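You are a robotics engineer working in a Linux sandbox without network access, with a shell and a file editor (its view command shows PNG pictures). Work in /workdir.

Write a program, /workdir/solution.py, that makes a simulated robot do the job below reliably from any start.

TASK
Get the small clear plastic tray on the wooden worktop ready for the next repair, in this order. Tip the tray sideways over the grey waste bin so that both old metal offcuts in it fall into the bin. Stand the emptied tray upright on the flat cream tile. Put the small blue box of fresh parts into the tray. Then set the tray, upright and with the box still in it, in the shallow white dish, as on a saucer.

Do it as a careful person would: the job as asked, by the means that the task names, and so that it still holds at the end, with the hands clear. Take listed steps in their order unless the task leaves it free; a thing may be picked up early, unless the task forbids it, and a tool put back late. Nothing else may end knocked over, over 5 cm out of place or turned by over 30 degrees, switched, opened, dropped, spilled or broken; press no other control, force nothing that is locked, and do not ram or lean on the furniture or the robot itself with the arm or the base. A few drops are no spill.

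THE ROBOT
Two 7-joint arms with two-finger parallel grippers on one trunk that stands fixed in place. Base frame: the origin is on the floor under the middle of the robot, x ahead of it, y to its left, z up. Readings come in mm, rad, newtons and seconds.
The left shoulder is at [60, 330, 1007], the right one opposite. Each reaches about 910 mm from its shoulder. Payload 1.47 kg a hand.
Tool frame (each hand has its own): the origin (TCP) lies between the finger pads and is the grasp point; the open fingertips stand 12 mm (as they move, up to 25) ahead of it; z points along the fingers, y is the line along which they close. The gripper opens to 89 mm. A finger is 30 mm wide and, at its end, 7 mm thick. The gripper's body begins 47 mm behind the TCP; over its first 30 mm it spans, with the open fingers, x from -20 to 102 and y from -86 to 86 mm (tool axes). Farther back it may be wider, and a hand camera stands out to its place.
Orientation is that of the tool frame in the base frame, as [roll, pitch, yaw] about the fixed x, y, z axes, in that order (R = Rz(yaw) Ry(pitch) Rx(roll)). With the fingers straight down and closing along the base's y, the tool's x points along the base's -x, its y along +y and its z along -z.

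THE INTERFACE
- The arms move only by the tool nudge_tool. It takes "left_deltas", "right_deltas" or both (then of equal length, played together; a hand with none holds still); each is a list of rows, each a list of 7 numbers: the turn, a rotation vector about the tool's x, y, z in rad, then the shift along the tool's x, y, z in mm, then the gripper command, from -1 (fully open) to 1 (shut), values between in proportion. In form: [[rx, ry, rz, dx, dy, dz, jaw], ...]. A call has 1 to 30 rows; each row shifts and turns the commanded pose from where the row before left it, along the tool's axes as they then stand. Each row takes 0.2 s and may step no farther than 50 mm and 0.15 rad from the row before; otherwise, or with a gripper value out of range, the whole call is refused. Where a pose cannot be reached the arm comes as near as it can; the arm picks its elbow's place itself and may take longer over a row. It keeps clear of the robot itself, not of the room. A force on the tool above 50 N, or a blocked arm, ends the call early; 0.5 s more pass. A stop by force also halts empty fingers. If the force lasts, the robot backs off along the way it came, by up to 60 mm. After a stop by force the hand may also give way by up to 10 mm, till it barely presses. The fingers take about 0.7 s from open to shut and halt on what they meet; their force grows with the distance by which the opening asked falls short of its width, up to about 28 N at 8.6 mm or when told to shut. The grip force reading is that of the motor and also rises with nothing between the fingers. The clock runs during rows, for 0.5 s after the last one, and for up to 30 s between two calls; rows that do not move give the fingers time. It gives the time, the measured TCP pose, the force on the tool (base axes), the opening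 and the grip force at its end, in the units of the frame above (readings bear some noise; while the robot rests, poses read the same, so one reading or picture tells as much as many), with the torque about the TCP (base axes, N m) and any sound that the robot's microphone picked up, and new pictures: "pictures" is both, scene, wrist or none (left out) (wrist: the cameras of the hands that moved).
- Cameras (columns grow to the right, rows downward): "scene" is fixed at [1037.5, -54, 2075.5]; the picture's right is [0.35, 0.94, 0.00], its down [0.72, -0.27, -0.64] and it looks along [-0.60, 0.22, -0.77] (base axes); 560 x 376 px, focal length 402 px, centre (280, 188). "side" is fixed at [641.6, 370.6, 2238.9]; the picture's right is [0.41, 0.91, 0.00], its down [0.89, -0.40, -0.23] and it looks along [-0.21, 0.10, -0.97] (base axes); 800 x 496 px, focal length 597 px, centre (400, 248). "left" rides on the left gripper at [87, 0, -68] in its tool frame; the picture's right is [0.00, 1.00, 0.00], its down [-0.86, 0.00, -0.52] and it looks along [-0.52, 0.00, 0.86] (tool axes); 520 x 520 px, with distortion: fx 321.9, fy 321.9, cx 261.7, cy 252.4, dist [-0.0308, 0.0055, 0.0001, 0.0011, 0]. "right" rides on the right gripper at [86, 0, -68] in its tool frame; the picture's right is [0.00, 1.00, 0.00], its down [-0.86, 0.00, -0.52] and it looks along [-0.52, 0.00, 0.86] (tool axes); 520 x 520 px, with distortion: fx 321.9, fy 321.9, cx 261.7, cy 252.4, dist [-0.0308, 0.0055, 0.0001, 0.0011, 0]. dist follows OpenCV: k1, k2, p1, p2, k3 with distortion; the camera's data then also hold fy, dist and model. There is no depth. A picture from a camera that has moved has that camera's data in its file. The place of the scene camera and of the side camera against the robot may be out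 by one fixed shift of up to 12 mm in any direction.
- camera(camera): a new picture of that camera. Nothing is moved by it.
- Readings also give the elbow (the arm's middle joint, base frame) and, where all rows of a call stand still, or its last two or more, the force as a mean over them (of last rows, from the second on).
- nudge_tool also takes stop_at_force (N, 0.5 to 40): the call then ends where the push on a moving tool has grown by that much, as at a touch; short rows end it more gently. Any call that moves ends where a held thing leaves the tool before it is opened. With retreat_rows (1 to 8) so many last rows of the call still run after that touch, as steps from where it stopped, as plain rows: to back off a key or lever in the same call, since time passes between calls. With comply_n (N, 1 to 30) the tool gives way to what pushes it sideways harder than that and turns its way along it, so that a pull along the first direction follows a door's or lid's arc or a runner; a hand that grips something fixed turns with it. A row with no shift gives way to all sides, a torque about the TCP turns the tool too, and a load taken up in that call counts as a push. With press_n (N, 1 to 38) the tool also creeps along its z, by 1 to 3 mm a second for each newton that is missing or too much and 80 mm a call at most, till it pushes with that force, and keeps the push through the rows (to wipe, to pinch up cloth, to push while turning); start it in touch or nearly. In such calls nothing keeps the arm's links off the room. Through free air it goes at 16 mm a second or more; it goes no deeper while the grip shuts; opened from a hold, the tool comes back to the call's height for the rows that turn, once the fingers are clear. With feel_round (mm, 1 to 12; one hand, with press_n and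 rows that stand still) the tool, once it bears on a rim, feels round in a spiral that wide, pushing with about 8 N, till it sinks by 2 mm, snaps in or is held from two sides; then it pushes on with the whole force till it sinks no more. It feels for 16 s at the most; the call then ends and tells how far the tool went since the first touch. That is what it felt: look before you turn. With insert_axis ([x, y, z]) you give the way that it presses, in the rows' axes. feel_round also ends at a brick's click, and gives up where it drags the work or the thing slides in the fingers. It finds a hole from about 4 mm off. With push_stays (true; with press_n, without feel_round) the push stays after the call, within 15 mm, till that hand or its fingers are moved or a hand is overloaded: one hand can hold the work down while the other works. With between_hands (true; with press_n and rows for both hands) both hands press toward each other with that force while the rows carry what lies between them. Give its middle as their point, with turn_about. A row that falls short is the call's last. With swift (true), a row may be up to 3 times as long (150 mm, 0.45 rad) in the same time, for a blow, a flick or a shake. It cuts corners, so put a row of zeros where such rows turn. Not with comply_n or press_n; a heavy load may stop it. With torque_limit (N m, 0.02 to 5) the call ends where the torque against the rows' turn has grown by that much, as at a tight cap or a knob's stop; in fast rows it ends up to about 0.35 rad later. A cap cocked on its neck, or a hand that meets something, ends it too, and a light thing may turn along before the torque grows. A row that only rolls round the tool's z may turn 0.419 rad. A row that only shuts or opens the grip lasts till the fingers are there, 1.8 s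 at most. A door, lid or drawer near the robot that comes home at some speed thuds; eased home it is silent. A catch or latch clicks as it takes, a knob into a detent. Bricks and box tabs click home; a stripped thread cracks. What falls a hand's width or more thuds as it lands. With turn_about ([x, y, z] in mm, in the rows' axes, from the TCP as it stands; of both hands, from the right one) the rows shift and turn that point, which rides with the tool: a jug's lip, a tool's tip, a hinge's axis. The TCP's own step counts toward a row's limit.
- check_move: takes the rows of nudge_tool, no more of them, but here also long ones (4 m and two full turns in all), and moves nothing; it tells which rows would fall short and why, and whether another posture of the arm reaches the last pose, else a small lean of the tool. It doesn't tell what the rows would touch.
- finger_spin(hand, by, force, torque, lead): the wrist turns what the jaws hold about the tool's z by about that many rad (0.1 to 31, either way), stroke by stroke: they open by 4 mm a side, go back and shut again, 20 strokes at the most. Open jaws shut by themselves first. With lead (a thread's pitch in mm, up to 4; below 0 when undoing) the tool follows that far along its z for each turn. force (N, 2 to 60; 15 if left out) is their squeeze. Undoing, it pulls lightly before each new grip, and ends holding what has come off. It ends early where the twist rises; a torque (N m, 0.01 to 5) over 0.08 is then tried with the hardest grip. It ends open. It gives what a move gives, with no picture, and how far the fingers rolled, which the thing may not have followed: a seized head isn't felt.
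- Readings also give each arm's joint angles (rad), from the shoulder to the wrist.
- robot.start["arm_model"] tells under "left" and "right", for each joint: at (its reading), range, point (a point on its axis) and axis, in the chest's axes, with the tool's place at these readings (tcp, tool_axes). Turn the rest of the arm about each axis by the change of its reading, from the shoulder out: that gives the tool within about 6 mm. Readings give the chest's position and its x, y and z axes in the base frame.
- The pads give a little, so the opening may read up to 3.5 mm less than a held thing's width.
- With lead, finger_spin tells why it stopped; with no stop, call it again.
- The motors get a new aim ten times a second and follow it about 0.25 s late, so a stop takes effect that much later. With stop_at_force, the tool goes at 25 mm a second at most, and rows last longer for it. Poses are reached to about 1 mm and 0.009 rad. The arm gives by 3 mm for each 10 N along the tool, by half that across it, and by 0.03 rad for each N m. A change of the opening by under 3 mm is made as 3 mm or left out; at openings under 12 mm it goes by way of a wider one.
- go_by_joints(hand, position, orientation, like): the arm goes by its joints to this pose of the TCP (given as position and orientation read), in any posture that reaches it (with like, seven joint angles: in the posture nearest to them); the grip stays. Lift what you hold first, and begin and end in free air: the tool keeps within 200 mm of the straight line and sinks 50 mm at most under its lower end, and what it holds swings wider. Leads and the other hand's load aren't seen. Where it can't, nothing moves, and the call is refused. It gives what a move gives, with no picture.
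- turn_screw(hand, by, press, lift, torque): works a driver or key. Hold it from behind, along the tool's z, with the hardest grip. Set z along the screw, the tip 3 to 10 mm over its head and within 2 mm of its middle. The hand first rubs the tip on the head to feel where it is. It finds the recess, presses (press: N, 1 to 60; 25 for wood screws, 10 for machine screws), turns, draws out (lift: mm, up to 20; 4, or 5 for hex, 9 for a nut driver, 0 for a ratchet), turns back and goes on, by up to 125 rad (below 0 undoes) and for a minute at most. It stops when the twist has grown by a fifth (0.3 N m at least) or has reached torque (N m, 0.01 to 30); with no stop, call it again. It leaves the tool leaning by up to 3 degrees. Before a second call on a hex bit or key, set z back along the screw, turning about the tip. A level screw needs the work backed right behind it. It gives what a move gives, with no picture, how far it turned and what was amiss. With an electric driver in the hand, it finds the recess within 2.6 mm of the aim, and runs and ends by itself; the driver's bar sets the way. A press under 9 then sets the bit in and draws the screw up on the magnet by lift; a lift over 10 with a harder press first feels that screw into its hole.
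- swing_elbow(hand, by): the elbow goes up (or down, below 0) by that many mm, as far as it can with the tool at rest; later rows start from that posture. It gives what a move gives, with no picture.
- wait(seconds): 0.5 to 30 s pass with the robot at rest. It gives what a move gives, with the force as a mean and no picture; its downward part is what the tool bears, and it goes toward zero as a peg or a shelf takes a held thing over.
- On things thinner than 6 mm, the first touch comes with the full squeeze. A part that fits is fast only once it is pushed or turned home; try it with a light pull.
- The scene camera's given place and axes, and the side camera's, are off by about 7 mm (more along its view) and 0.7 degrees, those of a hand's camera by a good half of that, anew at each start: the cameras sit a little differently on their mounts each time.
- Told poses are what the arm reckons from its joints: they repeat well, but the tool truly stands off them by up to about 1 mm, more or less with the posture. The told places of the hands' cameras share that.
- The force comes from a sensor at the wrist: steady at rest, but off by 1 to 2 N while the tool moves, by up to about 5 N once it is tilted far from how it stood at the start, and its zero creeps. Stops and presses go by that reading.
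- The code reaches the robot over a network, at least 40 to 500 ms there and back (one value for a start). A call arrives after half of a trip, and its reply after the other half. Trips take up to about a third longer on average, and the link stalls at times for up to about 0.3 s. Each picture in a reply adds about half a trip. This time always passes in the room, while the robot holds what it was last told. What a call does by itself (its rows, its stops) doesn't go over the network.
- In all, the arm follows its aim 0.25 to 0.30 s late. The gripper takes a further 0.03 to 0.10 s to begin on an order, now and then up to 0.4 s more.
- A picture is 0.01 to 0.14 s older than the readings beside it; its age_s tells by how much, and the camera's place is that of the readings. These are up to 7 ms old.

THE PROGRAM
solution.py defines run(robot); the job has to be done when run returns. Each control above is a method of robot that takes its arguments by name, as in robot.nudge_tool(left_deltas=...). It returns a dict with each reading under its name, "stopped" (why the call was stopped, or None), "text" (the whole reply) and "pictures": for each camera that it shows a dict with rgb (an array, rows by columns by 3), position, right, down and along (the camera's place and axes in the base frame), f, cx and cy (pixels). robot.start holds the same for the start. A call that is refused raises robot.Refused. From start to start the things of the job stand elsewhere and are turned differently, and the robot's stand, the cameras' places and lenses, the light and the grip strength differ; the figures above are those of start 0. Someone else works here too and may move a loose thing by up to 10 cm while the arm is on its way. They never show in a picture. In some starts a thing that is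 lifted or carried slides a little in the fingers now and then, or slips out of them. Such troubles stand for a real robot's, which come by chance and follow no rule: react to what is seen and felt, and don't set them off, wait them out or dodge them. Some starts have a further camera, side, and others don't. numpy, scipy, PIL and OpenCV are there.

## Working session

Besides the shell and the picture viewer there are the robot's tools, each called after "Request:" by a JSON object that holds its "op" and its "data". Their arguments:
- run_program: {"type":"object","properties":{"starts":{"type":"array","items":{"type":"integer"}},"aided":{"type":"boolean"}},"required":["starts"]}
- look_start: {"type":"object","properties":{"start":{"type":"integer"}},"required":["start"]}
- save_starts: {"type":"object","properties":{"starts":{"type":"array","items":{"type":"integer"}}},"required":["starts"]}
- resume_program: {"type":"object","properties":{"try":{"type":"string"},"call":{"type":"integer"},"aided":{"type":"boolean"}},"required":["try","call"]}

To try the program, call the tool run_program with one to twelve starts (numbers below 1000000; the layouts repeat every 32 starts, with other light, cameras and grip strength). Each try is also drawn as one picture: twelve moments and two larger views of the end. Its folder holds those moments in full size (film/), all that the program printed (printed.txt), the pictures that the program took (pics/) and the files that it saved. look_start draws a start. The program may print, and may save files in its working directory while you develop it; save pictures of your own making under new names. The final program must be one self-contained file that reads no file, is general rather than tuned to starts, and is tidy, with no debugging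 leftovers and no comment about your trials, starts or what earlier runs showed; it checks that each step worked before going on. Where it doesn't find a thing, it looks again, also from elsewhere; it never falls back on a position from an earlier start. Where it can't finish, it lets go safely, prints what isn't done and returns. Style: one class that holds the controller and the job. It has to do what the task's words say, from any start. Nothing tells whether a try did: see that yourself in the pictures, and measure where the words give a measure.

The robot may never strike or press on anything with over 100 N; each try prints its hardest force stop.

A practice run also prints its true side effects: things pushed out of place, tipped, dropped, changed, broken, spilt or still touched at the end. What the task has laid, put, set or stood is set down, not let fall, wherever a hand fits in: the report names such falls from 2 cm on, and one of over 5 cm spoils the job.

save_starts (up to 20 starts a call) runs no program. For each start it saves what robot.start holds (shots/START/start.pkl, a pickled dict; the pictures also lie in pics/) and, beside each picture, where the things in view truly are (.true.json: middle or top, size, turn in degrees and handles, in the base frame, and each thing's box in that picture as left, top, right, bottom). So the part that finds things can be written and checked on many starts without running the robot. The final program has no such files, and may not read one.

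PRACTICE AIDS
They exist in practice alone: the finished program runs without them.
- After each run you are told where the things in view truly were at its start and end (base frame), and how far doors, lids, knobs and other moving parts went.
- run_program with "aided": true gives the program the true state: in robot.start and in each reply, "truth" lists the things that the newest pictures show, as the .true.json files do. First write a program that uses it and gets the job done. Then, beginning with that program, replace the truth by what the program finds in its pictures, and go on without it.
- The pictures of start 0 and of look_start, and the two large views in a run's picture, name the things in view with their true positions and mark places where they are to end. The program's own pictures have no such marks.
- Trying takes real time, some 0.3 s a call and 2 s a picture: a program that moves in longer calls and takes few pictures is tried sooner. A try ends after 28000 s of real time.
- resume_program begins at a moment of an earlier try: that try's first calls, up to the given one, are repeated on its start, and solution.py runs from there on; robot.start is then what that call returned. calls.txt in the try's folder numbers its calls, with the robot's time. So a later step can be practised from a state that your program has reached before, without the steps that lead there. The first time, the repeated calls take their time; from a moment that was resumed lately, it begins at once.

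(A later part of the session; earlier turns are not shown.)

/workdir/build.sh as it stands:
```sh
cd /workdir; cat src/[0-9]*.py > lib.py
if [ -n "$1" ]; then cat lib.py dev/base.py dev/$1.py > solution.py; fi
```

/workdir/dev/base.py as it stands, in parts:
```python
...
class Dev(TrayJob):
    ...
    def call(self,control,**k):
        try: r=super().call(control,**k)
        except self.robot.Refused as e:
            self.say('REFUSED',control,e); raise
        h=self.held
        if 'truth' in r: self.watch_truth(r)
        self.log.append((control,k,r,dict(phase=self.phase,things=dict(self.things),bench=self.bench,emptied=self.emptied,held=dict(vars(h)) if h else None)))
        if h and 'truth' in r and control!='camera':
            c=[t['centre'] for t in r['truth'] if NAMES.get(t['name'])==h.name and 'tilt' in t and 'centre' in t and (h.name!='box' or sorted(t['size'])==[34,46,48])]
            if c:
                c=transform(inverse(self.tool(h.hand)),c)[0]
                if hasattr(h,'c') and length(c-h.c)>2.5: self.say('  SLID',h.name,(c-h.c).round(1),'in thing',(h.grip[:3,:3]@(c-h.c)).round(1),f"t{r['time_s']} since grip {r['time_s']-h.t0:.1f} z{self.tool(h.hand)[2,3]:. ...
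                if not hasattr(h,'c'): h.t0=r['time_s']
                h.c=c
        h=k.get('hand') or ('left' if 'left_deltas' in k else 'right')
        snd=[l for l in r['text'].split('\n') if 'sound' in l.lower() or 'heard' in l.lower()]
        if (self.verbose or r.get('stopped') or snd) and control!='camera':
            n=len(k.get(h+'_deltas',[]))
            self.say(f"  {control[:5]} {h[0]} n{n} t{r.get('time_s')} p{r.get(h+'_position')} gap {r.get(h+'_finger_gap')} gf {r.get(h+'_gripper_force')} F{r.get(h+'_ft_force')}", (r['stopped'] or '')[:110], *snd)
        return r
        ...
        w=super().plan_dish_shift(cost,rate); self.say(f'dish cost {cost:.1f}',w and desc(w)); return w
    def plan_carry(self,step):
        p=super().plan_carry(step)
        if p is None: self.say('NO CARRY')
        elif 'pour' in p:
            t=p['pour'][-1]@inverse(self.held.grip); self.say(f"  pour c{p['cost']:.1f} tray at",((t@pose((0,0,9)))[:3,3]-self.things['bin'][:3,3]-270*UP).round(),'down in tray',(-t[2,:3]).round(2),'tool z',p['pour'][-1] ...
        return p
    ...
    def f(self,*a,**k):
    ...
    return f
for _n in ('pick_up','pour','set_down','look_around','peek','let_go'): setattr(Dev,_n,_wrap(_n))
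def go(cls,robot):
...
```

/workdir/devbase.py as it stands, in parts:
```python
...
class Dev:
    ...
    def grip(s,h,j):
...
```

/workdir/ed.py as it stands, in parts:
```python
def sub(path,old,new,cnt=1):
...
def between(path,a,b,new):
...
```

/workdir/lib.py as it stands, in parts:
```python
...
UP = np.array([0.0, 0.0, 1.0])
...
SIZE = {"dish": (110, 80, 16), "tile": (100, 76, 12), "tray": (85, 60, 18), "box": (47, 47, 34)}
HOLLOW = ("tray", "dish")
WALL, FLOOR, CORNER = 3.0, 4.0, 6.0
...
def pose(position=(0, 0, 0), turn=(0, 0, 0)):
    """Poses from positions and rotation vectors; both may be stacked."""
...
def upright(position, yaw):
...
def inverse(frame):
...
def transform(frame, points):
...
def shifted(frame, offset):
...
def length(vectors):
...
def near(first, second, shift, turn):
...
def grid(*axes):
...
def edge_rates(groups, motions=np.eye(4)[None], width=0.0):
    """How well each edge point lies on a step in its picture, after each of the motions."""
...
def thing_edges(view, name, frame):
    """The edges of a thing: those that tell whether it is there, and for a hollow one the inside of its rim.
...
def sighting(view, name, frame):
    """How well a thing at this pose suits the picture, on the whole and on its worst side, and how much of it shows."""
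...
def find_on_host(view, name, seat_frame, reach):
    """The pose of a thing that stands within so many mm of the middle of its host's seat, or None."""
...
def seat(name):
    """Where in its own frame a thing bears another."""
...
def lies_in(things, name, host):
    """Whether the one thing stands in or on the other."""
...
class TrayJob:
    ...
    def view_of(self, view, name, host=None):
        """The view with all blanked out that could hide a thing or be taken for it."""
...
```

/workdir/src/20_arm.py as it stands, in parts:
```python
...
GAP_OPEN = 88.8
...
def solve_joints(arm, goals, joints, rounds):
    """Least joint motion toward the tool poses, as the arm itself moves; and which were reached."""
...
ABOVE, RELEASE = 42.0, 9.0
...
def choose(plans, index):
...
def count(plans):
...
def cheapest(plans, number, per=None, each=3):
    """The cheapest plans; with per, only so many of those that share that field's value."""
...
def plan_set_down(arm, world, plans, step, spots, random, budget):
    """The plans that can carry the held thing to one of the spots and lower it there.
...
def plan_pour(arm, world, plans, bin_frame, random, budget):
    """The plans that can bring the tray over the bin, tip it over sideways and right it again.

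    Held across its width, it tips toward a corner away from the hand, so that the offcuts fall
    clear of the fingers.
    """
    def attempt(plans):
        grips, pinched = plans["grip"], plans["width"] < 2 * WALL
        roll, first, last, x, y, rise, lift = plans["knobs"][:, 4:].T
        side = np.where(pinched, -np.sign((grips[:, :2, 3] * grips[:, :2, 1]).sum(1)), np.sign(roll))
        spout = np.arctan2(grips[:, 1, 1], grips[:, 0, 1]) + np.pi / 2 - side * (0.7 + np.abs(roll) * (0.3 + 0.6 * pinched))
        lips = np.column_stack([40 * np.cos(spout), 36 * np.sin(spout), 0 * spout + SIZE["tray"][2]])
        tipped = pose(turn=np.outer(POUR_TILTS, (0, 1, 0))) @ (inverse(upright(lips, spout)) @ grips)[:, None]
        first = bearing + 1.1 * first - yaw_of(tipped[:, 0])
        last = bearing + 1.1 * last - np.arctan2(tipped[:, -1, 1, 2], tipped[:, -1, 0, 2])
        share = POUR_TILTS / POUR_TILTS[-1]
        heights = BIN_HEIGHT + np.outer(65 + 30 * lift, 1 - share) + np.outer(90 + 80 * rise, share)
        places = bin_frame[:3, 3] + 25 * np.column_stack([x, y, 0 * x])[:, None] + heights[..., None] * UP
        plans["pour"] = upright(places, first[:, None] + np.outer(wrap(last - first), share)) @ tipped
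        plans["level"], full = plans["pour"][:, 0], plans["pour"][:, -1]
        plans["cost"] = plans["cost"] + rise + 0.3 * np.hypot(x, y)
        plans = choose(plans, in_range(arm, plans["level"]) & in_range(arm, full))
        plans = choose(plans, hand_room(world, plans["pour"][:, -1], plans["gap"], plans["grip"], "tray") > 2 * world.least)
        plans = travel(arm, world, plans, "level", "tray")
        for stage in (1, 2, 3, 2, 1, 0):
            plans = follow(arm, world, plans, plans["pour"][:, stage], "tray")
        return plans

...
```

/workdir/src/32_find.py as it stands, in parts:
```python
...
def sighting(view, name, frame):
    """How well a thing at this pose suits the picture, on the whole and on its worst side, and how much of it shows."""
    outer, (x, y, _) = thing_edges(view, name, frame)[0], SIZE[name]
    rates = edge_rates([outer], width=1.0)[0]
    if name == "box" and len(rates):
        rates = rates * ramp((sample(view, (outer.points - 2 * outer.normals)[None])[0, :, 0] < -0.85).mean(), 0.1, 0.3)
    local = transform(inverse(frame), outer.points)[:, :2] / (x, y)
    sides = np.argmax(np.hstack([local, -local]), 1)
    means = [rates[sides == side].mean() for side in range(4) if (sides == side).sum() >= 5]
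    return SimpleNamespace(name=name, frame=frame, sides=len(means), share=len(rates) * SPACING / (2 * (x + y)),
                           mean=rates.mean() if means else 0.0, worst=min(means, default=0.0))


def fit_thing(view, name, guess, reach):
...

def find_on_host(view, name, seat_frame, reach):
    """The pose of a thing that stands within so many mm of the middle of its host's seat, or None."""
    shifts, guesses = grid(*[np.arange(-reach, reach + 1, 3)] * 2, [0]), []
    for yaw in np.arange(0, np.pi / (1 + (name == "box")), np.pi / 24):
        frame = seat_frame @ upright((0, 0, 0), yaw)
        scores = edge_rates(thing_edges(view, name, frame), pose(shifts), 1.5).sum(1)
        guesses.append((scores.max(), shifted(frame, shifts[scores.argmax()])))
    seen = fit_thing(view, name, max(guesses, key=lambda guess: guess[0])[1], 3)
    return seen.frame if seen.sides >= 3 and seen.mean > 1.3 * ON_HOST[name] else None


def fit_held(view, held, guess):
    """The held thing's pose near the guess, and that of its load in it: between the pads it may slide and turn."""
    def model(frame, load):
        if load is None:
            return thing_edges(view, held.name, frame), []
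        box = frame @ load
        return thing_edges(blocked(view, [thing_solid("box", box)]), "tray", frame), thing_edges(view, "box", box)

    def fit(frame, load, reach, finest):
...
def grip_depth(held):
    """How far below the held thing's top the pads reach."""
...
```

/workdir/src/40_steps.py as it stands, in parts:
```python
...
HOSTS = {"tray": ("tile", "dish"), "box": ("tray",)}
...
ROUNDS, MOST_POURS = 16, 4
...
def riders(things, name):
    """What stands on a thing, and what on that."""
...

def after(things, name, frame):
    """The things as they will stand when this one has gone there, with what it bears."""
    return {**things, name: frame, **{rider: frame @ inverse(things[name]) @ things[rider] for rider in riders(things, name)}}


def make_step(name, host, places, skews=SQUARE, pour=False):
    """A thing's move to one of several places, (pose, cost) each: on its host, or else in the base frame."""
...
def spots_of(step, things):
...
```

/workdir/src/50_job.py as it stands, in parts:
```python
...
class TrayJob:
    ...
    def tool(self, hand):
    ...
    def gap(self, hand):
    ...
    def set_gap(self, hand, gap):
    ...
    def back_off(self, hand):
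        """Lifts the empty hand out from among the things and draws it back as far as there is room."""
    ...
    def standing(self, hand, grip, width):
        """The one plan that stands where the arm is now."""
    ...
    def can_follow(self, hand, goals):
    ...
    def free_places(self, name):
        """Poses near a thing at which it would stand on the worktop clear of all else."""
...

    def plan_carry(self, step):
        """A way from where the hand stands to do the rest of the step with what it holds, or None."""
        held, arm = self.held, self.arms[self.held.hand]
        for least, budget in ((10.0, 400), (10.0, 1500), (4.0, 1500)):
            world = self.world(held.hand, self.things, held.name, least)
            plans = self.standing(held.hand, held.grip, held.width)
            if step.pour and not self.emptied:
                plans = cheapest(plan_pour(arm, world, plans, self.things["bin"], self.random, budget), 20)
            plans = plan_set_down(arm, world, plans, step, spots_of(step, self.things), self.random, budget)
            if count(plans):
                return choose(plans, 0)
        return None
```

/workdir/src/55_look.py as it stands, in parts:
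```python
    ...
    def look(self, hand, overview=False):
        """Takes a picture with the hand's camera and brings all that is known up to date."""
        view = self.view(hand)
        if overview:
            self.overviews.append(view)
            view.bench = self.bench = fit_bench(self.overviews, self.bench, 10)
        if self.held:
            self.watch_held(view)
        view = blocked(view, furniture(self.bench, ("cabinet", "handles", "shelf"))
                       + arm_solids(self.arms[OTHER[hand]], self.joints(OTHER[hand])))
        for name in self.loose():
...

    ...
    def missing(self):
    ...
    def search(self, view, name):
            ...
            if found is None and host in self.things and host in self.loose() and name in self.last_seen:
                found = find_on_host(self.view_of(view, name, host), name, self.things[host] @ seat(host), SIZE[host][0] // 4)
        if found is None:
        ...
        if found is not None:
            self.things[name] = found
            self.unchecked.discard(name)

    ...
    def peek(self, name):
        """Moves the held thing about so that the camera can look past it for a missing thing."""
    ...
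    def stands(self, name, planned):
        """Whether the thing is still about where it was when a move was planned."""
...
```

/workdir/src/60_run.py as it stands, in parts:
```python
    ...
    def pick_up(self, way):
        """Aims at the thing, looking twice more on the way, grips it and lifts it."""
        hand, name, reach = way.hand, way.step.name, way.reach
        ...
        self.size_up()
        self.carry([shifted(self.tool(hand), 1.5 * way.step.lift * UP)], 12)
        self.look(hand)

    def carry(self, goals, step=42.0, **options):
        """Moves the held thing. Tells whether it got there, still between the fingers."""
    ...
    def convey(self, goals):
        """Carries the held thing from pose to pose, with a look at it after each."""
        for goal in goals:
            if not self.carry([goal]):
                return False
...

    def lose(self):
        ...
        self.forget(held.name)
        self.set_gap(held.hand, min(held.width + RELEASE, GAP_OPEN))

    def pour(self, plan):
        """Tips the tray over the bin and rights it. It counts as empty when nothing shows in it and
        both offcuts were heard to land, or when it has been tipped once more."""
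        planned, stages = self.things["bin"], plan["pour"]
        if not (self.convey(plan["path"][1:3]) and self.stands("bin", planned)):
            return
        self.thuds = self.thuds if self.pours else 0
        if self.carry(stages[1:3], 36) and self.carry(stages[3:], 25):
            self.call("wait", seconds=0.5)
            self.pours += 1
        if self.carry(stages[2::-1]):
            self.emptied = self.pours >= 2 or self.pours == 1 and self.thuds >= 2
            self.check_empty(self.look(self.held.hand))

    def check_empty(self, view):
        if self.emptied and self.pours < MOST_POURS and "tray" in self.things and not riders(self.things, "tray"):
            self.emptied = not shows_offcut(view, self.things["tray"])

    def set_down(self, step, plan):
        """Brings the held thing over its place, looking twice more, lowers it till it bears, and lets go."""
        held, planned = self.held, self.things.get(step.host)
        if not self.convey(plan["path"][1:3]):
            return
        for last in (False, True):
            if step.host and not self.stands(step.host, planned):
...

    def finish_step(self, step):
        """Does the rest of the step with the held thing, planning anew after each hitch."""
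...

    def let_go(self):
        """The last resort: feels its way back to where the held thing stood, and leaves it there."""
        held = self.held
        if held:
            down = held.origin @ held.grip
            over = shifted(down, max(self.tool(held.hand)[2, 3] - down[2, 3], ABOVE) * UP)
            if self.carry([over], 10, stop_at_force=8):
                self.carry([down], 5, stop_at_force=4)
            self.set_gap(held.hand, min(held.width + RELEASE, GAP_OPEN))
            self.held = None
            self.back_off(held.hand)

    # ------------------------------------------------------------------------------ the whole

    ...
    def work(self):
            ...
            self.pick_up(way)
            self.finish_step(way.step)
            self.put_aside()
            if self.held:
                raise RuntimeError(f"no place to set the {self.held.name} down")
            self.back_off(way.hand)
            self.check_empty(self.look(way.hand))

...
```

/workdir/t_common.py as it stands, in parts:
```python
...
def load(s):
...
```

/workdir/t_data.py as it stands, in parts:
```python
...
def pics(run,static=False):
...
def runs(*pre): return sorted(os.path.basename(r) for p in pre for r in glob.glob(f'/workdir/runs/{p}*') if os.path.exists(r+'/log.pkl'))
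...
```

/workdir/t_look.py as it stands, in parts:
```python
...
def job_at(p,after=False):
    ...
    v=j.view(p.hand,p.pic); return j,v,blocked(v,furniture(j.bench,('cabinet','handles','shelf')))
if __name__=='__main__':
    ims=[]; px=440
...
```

```bash
cd /workdir; export OMP_NUM_THREADS=1 OPENBLAS_NUM_THREADS=1
cat > t_host.py <<'E'
from t_look import *
from multiprocessing import Pool
import lib
def one(r):
    rows=[]; log=pickle.load(open(f'/workdir/runs/{r}/log.pkl','rb')); lib.ON_HOST={'tray':-9,'box':-9}
    for p in pics(r):
        p.after=log[p.i][3].get('after')
        if not p.after or p.held or p.i>150: continue
        j,_,v=job_at(p,True); T=dict(j.things)
        for n,h in (('tray','tile'),('tray','dish'),('box','tray')):
            if h not in T or h not in p.true or length(T[h][:3,3]-p.true[h].frame[:3,3])>8 or length(T[h][:3,3]-v.camera[:3,3])>500: continue
            there=n in p.true and lies_in({n:p.true[n].frame,h:p.true[h].frame},n,h)
            j.things={k:f for k,f in T.items() if k!=n and (k!='box' or n!='tray' or there)}; w=j.view_of(v,n,h); f=find_on_host(w,n,T[h]@seat(h),SIZE[h][0]//4)
            if f is None: continue
            s=sighting(w,n,f); g=thing_edges(w,n,f); inner=edge_rates(g[1:],width=1.)
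            ok=there and length(f[:3,3]-p.true[n].frame[:3,3])<8
            rows.append((n,h,'ok' if ok else 'off' if there else 'none',s.mean,s.worst,inner.mean() if inner.size else 0,s.share,s.sides,r,p.i))
    return rows
if __name__=='__main__':
    rows=sum(Pool(2).map(one,runs('015_start1','015_start2','014_start18','014_start19')),[]); pickle.dump(rows,open('rows4.pkl','wb'))
    for k in sorted({w[:3] for w in rows}):
        a=np.array([w[3:8] for w in rows if w[:3]==k]); q=[0,10,50] if k[2]=='ok' else [50,90,100]
        print(k,len(a),*[f'{t} {np.percentile(c,q)}' for t,c in (('mean',a[:,0]),('worst',a[:,1]),('inner',a[:,2]),('m+i',a[:,0]+a[:,2]),('share',a[:,3]))])
E
timeout 570 python t_host.py
```

```text
('box', 'tray', 'none') 44 mean [0. 0. 0.] worst [0. 0. 0.] inner [-0.    0.04  0.08] m+i [-0.    0.04  0.08] share [0.98 1.04 1.09]
('box', 'tray', 'ok') 38 mean [0.53 0.73 0.83] worst [0.27 0.56 0.77] inner [0.7  0.76 0.87] m+i [1.22 1.51 1.71] share [0.69 0.93 0.99]
('tray', 'dish', 'none') 76 mean [0.08 0.3  0.47] worst [-0.05  0.03  0.31] inner [0.12 0.3  0.37] m+i [0.2  0.39 0.49] share [0.68 0.8  0.85]
('tray', 'dish', 'off') 5 mean [0.31 0.47 0.49] worst [-0.1  -0.06 -0.05] inner [0.35 0.41 0.41] m+i [0.67 0.76 0.8 ] share [0.68 0.72 0.72]
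('tray', 'dish', 'ok') 2 mean [0.75 0.78 0.86] worst [0.31 0.37 0.62] inner [0.3  0.32 0.38] m+i [1.21 1.21 1.24] share [0.49 0.52 0.67]
('tray', 'tile', 'none') 47 mean [0.03 0.34 0.46] worst [-0.09  0.    0.03] inner [0.18 0.27 0.52] m+i [0.25 0.4  0.45] share [0.67 0.82 0.84]
('tray', 'tile', 'off') 5 mean [0.35 0.42 0.45] worst [-0.    0.06  0.08] inner [0.23 0.31 0.33] m+i [0.55 0.73 0.78] share [0.67 0.81 0.82]
('tray', 'tile', 'ok') 23 mean [0.32 0.53 0.75] worst [-0.01  0.15  0.55] inner [0.17 0.23 0.33] m+i [0.55 0.78 1.06] share [0.28 0.34 0.56]
```

```bash
cd /workdir; export OMP_NUM_THREADS=1 OPENBLAS_NUM_THREADS=1
python - <<'E'
from ed import *
f='src/32_find.py'
between(f,'def find_on_host','def fit_held','''def find_on_host(view, name, host, seat_frame):
    """The pose of a thing that stands on its host, or within its walls, or None."""
    corners = grid((-0.5, 0.5), (-0.5, 0.5), [0]) * np.subtract(SIZE[name], WALL)
    room_for_it = np.divide(SIZE[host][:2], 2) - WALL if host in HOLLOW else np.inf
    shifts, guesses = grid(*[np.arange(-30, 31, 2.5)] * 2, [0]), []
    for yaw in np.arange(0, np.pi / (1 + (name == "box")), np.pi / 36):
        turn = upright((0, 0, 0), yaw)
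        fitting = shifts[(np.abs(shifts[:, None] + transform(turn, corners))[..., :2] < room_for_it).all((1, 2))]
        if len(fitting):
            motions = seat_frame @ pose(fitting) @ inverse(seat_frame)
            scores = edge_rates(thing_edges(view, name, seat_frame @ turn), motions, 1.2).sum(1)
            guesses.append((scores.max(), motions[scores.argmax()] @ seat_frame @ turn))
    seen = max((fit_thing(view, name, frame, 3) for _, frame in sorted(guesses, key=lambda guess: -guess[0])[:3]),
               key=lambda seen: seen.mean + seen.inner)
    return seen.frame if seen.sides >= 3 and seen.mean + seen.inner > 0.62 else None


''')
sub(f,'''    outer, (x, y, _) = thing_edges(view, name, frame)[0], SIZE[name]
    rates = edge_rates([outer], width=1.0)[0]
''','''    (outer, *others), (x, y, _) = thing_edges(view, name, frame), SIZE[name]
    rates, inner = edge_rates([outer], width=1.0)[0], edge_rates(others, width=1.0)[0]
''')
sub(f,'''worst=min(means, default=0.0))''','''worst=min(means, default=0.0),
                           inner=inner.sum() / max(len(inner), 1))''')
sub(f,'''"""How well a thing at this pose suits the picture, on the whole and on its worst side, and how much of it shows."""''','''"""How much of a thing at this pose shows, and how well its outline, its worst side and its inner edges suit the picture."""''')
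sub('src/40_steps.py','def after(','''def stacked(things):
    """The things with each one that seems to stand within its host's footprint put onto that host."""
    for name, hosts in HOSTS.items():
        for host in hosts if name in things else ():
            raised = things[name] @ seat(host)
            if lies_in({**things, name: raised}, name, host):
                things = after(things, name, raised)
    return things


def after(''')
f='src/55_look.py'
sub(f,"name, self.things[host] @ seat(host), SIZE[host][0] // 4)","name, host, self.things[host] @ seat(host))")
sub(f,"""            self.things[name] = found
""","""            self.things = stacked({**self.things, name: found})
""")
f='src/50_job.py'
between(f,'    def plan_carry',None,'''    def plan_carry(self, step, lift=0.0):
        """A way to do the rest of the step with what the hand holds, once it has risen so far, or None."""
        held, arm = self.held, self.arms[self.held.hand]
        for least, budget in ((10.0, 400), (10.0, 1500), (4.0, 1500)):
            world = self.world(held.hand, self.things, held.name, least)
            plans = self.standing(held.hand, held.grip, held.width)
            plans["tool"] = shifted(plans["tool"], lift * UP)
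            plans["joints"], _ = solve_joints(arm, plans["tool"], plans["joints"], 6)
            if step.pour and not self.emptied:
                plans = cheapest(plan_pour(arm, world, plans, self.things["bin"], self.random, budget), 20)
            plans = plan_set_down(arm, world, plans, step, spots_of(step, self.things), self.random, budget)
            if count(plans):
                return choose(plans, 0)
        return None
''')
sub('src/20_arm.py','''plans["cost"] + rise + 0.3 * np.hypot(x, y)''','''plans["cost"] + rise + 0.3 * np.hypot(x, y) + 2.5 * pinched''')
sub('src/20_arm.py','''    clear of the fingers.
''','''    clear of the fingers. A pinched wall is the shallower hold, and costs more.
''')
f='src/60_run.py'
sub(f,'''looking twice more on the way, grips it and lifts it."""''','''looking twice more on the way, and grips it."""''')
sub(f,'''        self.carry([shifted(self.tool(hand), 1.5 * way.step.lift * UP)], 12)
        self.look(hand)
''','')
sub(f,'''            if not self.carry([goal]):''','''            if not (self.held and self.can_follow(self.held.hand, [goal]) and self.carry([goal])):''')
between(f,'    def pour(','    def check_empty','''    def pour(self, plan):
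        """Tips the tray over the bin and rights it, unless it has slid to the fingertips. Tells whether it is empty.

        It counts as empty when nothing shows in it, and both offcuts were heard to land or it was tipped twice.
        """
        planned, stages = self.things["bin"], plan["pour"]
        if not (self.convey(plan["path"][1:3]) and self.stands("bin", planned) and grip_depth(self.held) > LAST_DEPTH):
            return False
        self.thuds = self.thuds if self.pours else 0
        self.pours += self.carry([*stages[1:], stages[-1]], 36)
        if self.carry(stages[2::-1], 44):
            self.emptied = self.pours >= 2 or self.pours == 1 and self.thuds >= 2
            self.check_empty(self.look(self.held.hand))
        return self.emptied and bool(self.held)

''')
sub(f,"self.carry([*stages[1:], stages[-1]], 36)","self.carry(stages[1:], 34)")
sub(f,'''        if not self.convey(plan["path"][1:3]):
            return
        for last''','''        if not self.convey(plan["path"][-4:-2]):
            return
        for last''')
between(f,'    def finish_step','    def let_go','''    def finish_step(self, step, plan=None):
        """Does the rest of the step with the held thing, planning anew after each hitch."""
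        for _ in range(6):
            to_pour = step.pour and not self.emptied
            if self.held and step.host in self.missing() and not to_pour:
                self.peek(step.host)
            if not self.held or step.host in self.missing() or to_pour and grip_depth(self.held) <= LAST_DEPTH:
                return
            plan = plan or self.plan_carry(step)
            if not plan:
                return
            if not to_pour or self.pour(plan):
                self.set_down(step, plan)
            plan = None

    def do_step(self, step):
        """Lifts the gripped thing and does the step with it; if it slides at once, it goes back for a new grip."""
        held, lift = self.held, 1.5 * step.lift
        plan, depth = self.plan_carry(step, lift), grip_depth(held)
        if not plan:
            self.let_go()
        elif self.carry([shifted(self.tool(held.hand), lift * UP)], 15):
            self.look(held.hand)
            if step.pour and grip_depth(held) < depth - 4:
                self.finish_step(make_step(held.name, None, [(held.origin, 0)]))
            else:
                self.finish_step(step, plan)
        if self.held:
            places = [(frame, 0) for frame in self.free_places(held.name)[:60]]
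            self.finish_step(make_step(held.name, None, places + [(held.origin, 0)]))
        self.let_go()

''')
between(f,'    def let_go','    # ------------------------------------------------------------------------------ the whole','''    def let_go(self):
        """The last resort: feels its way back to where the held thing stood, and leaves it there."""
        held = self.held
        if held:
            down = held.origin @ held.grip
            if near(self.tool(held.hand), down, 10, 0.1) or self.carry([shifted(down, ABOVE * UP)], 10, stop_at_force=8):
                self.carry([down], 5, stop_at_force=4)
        if self.held:
            self.release(held.origin)

''')
between(f,'''            self.set_gap(held.hand, min(held.width + RELEASE, GAP_OPEN))
            self.things, self.held = after''','    def finish_step','''            self.release(spot)
            self.shifted.append(None if step.host else held.name)

    def release(self, spot):
        """Opens the fingers on the thing at this spot, where it has yet to be seen."""
        held, self.held = self.held, None
        self.set_gap(held.hand, min(held.width + RELEASE, GAP_OPEN))
        self.things = after(self.things, held.name, spot)
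        for name in (held.name, *riders(self.things, held.name)):
            self.unchecked.add(name)
            self.last_seen[name] = spot[:3, 3], 60

''')
between(f,'''            self.finish_step(way.step)
''','''            self.back_off(way.hand)
''','''            if self.held:
                self.do_step(way.step)
''')
sub('src/40_steps.py','ROUNDS,','''# A hold that reaches no deeper than this below the tray's rim is too weak to tip it by.
LAST_DEPTH = 5.0
ROUNDS,''')
sub('dev/base.py',"def plan_carry(self,step):\n        p=super().plan_carry(step)","def plan_carry(self,step,lift=0.):\n        p=super().plan_carry(step,lift)")
sub('dev/base.py',",'peek','let_go')",",'peek')")
sub('dev/base.py',"if h and 'truth' in r and control!='camera':","if h and 'truth' in r and control!='camera' and self.gap(h.hand)<h.gap+3:")
sub('dev/base.py',"length(c-h.c)>2.5","length(c-h.c)>3.6")
sub('t_host.py',"find_on_host(w,n,T[h]@seat(h),SIZE[h][0]//4)","find_on_host(w,n,h,T[h]@seat(h))")
sub('t_host.py',"            if f is None: continue\n","""            if f is None:
                if there: s=fit_thing(w,n,T[n],3); rows.append((n,h,'miss',s.mean,s.worst,s.inner,s.share,s.sides,r,p.i))
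                continue
""")
sub('t_host.py',"; lib.ON_HOST={'tray':-9,'box':-9}","")
sub('t_host.py',"there=n in p.true and","there=n in T and n in p.true and")
E
sh build.sh real; timeout 570 python t_host.py | cut -c1-170
```

```text
('box', 'tray', 'miss') 8 mean [0.96 0.98 0.98] worst [0.95 0.97 0.97] inner [0.91 0.96 0.97] m+i [1.89 1.93 1.94] share [0.41 0.44 0.46]
('box', 'tray', 'ok') 38 mean [0.66 0.76 0.84] worst [0.34 0.63 0.77] inner [0.75 0.8  0.88] m+i [1.46 1.55 1.71] share [0.7  0.91 0.99]
('tray', 'dish', 'miss') 2 mean [0.68 0.92 0.98] worst [0.6  0.9  0.97] inner [0.18 0.18 0.18] m+i [0.86 1.1  1.16] share [0.32 0.38 0.39]
('tray', 'dish', 'ok') 8 mean [0.81 0.81 0.88] worst [0.29 0.48 0.76] inner [0.09 0.14 0.26] m+i [0.9  0.99 1.21] share [0.39 0.47 0.57]
('tray', 'tile', 'miss') 47 mean [0.   0.93 0.99] worst [0.   0.9  0.99] inner [0.  0.6 0.7] m+i [0.   1.47 1.66] share [0.   0.42 0.52]
('tray', 'tile', 'off') 3 mean [0.41 0.44 0.45] worst [0.07 0.08 0.08] inner [0.33 0.44 0.47] m+i [0.74 0.77 0.78] share [0.67 0.7  0.7 ]
('tray', 'tile', 'ok') 21 mean [0.53 0.57 0.74] worst [0.   0.19 0.51] inner [0.18 0.23 0.34] m+i [0.75 0.93 1.05] share [0.28 0.31 0.58]
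```

```bash
cd /workdir && ls && wc -l src/*.py lib.py solution.py
```

```text
bench_est.pkl
build.sh
cam_true.pkl
d.sh
dev
devbase.py
dump.py
ed.py
empty.pkl
exp1.py
exp2.py
exp3.py
fing_D.npy
kin.py
lib.py
mont.py
pics
rows.pkl
rows2.pkl
rows3.pkl
rows4.pkl
runs
shots
solution.py
src
start0
t_bench.py
t_calls.py
t_common.py
t_data.py
t_dbg.py
t_dbg2.py
t_dbg3.py
t_empty.py
t_empty2.py
t_fing.py
t_fit.py
t_held.py
t_hold.py
t_host.py
t_lab.py
t_look.py
t_m.py
t_plan.py
t_prof.py
t_pv.py
t_replay.py
t_rot.py
t_search.py
t_slides.py
view
vis.py
   179 src/10_head.py
   513 src/20_arm.py
   213 src/30_see.py
   222 src/32_find.py
    79 src/40_steps.py
   232 src/50_job.py
   173 src/55_look.py
   190 src/60_run.py
  1801 lib.py
  1897 solution.py
  5499 total
```

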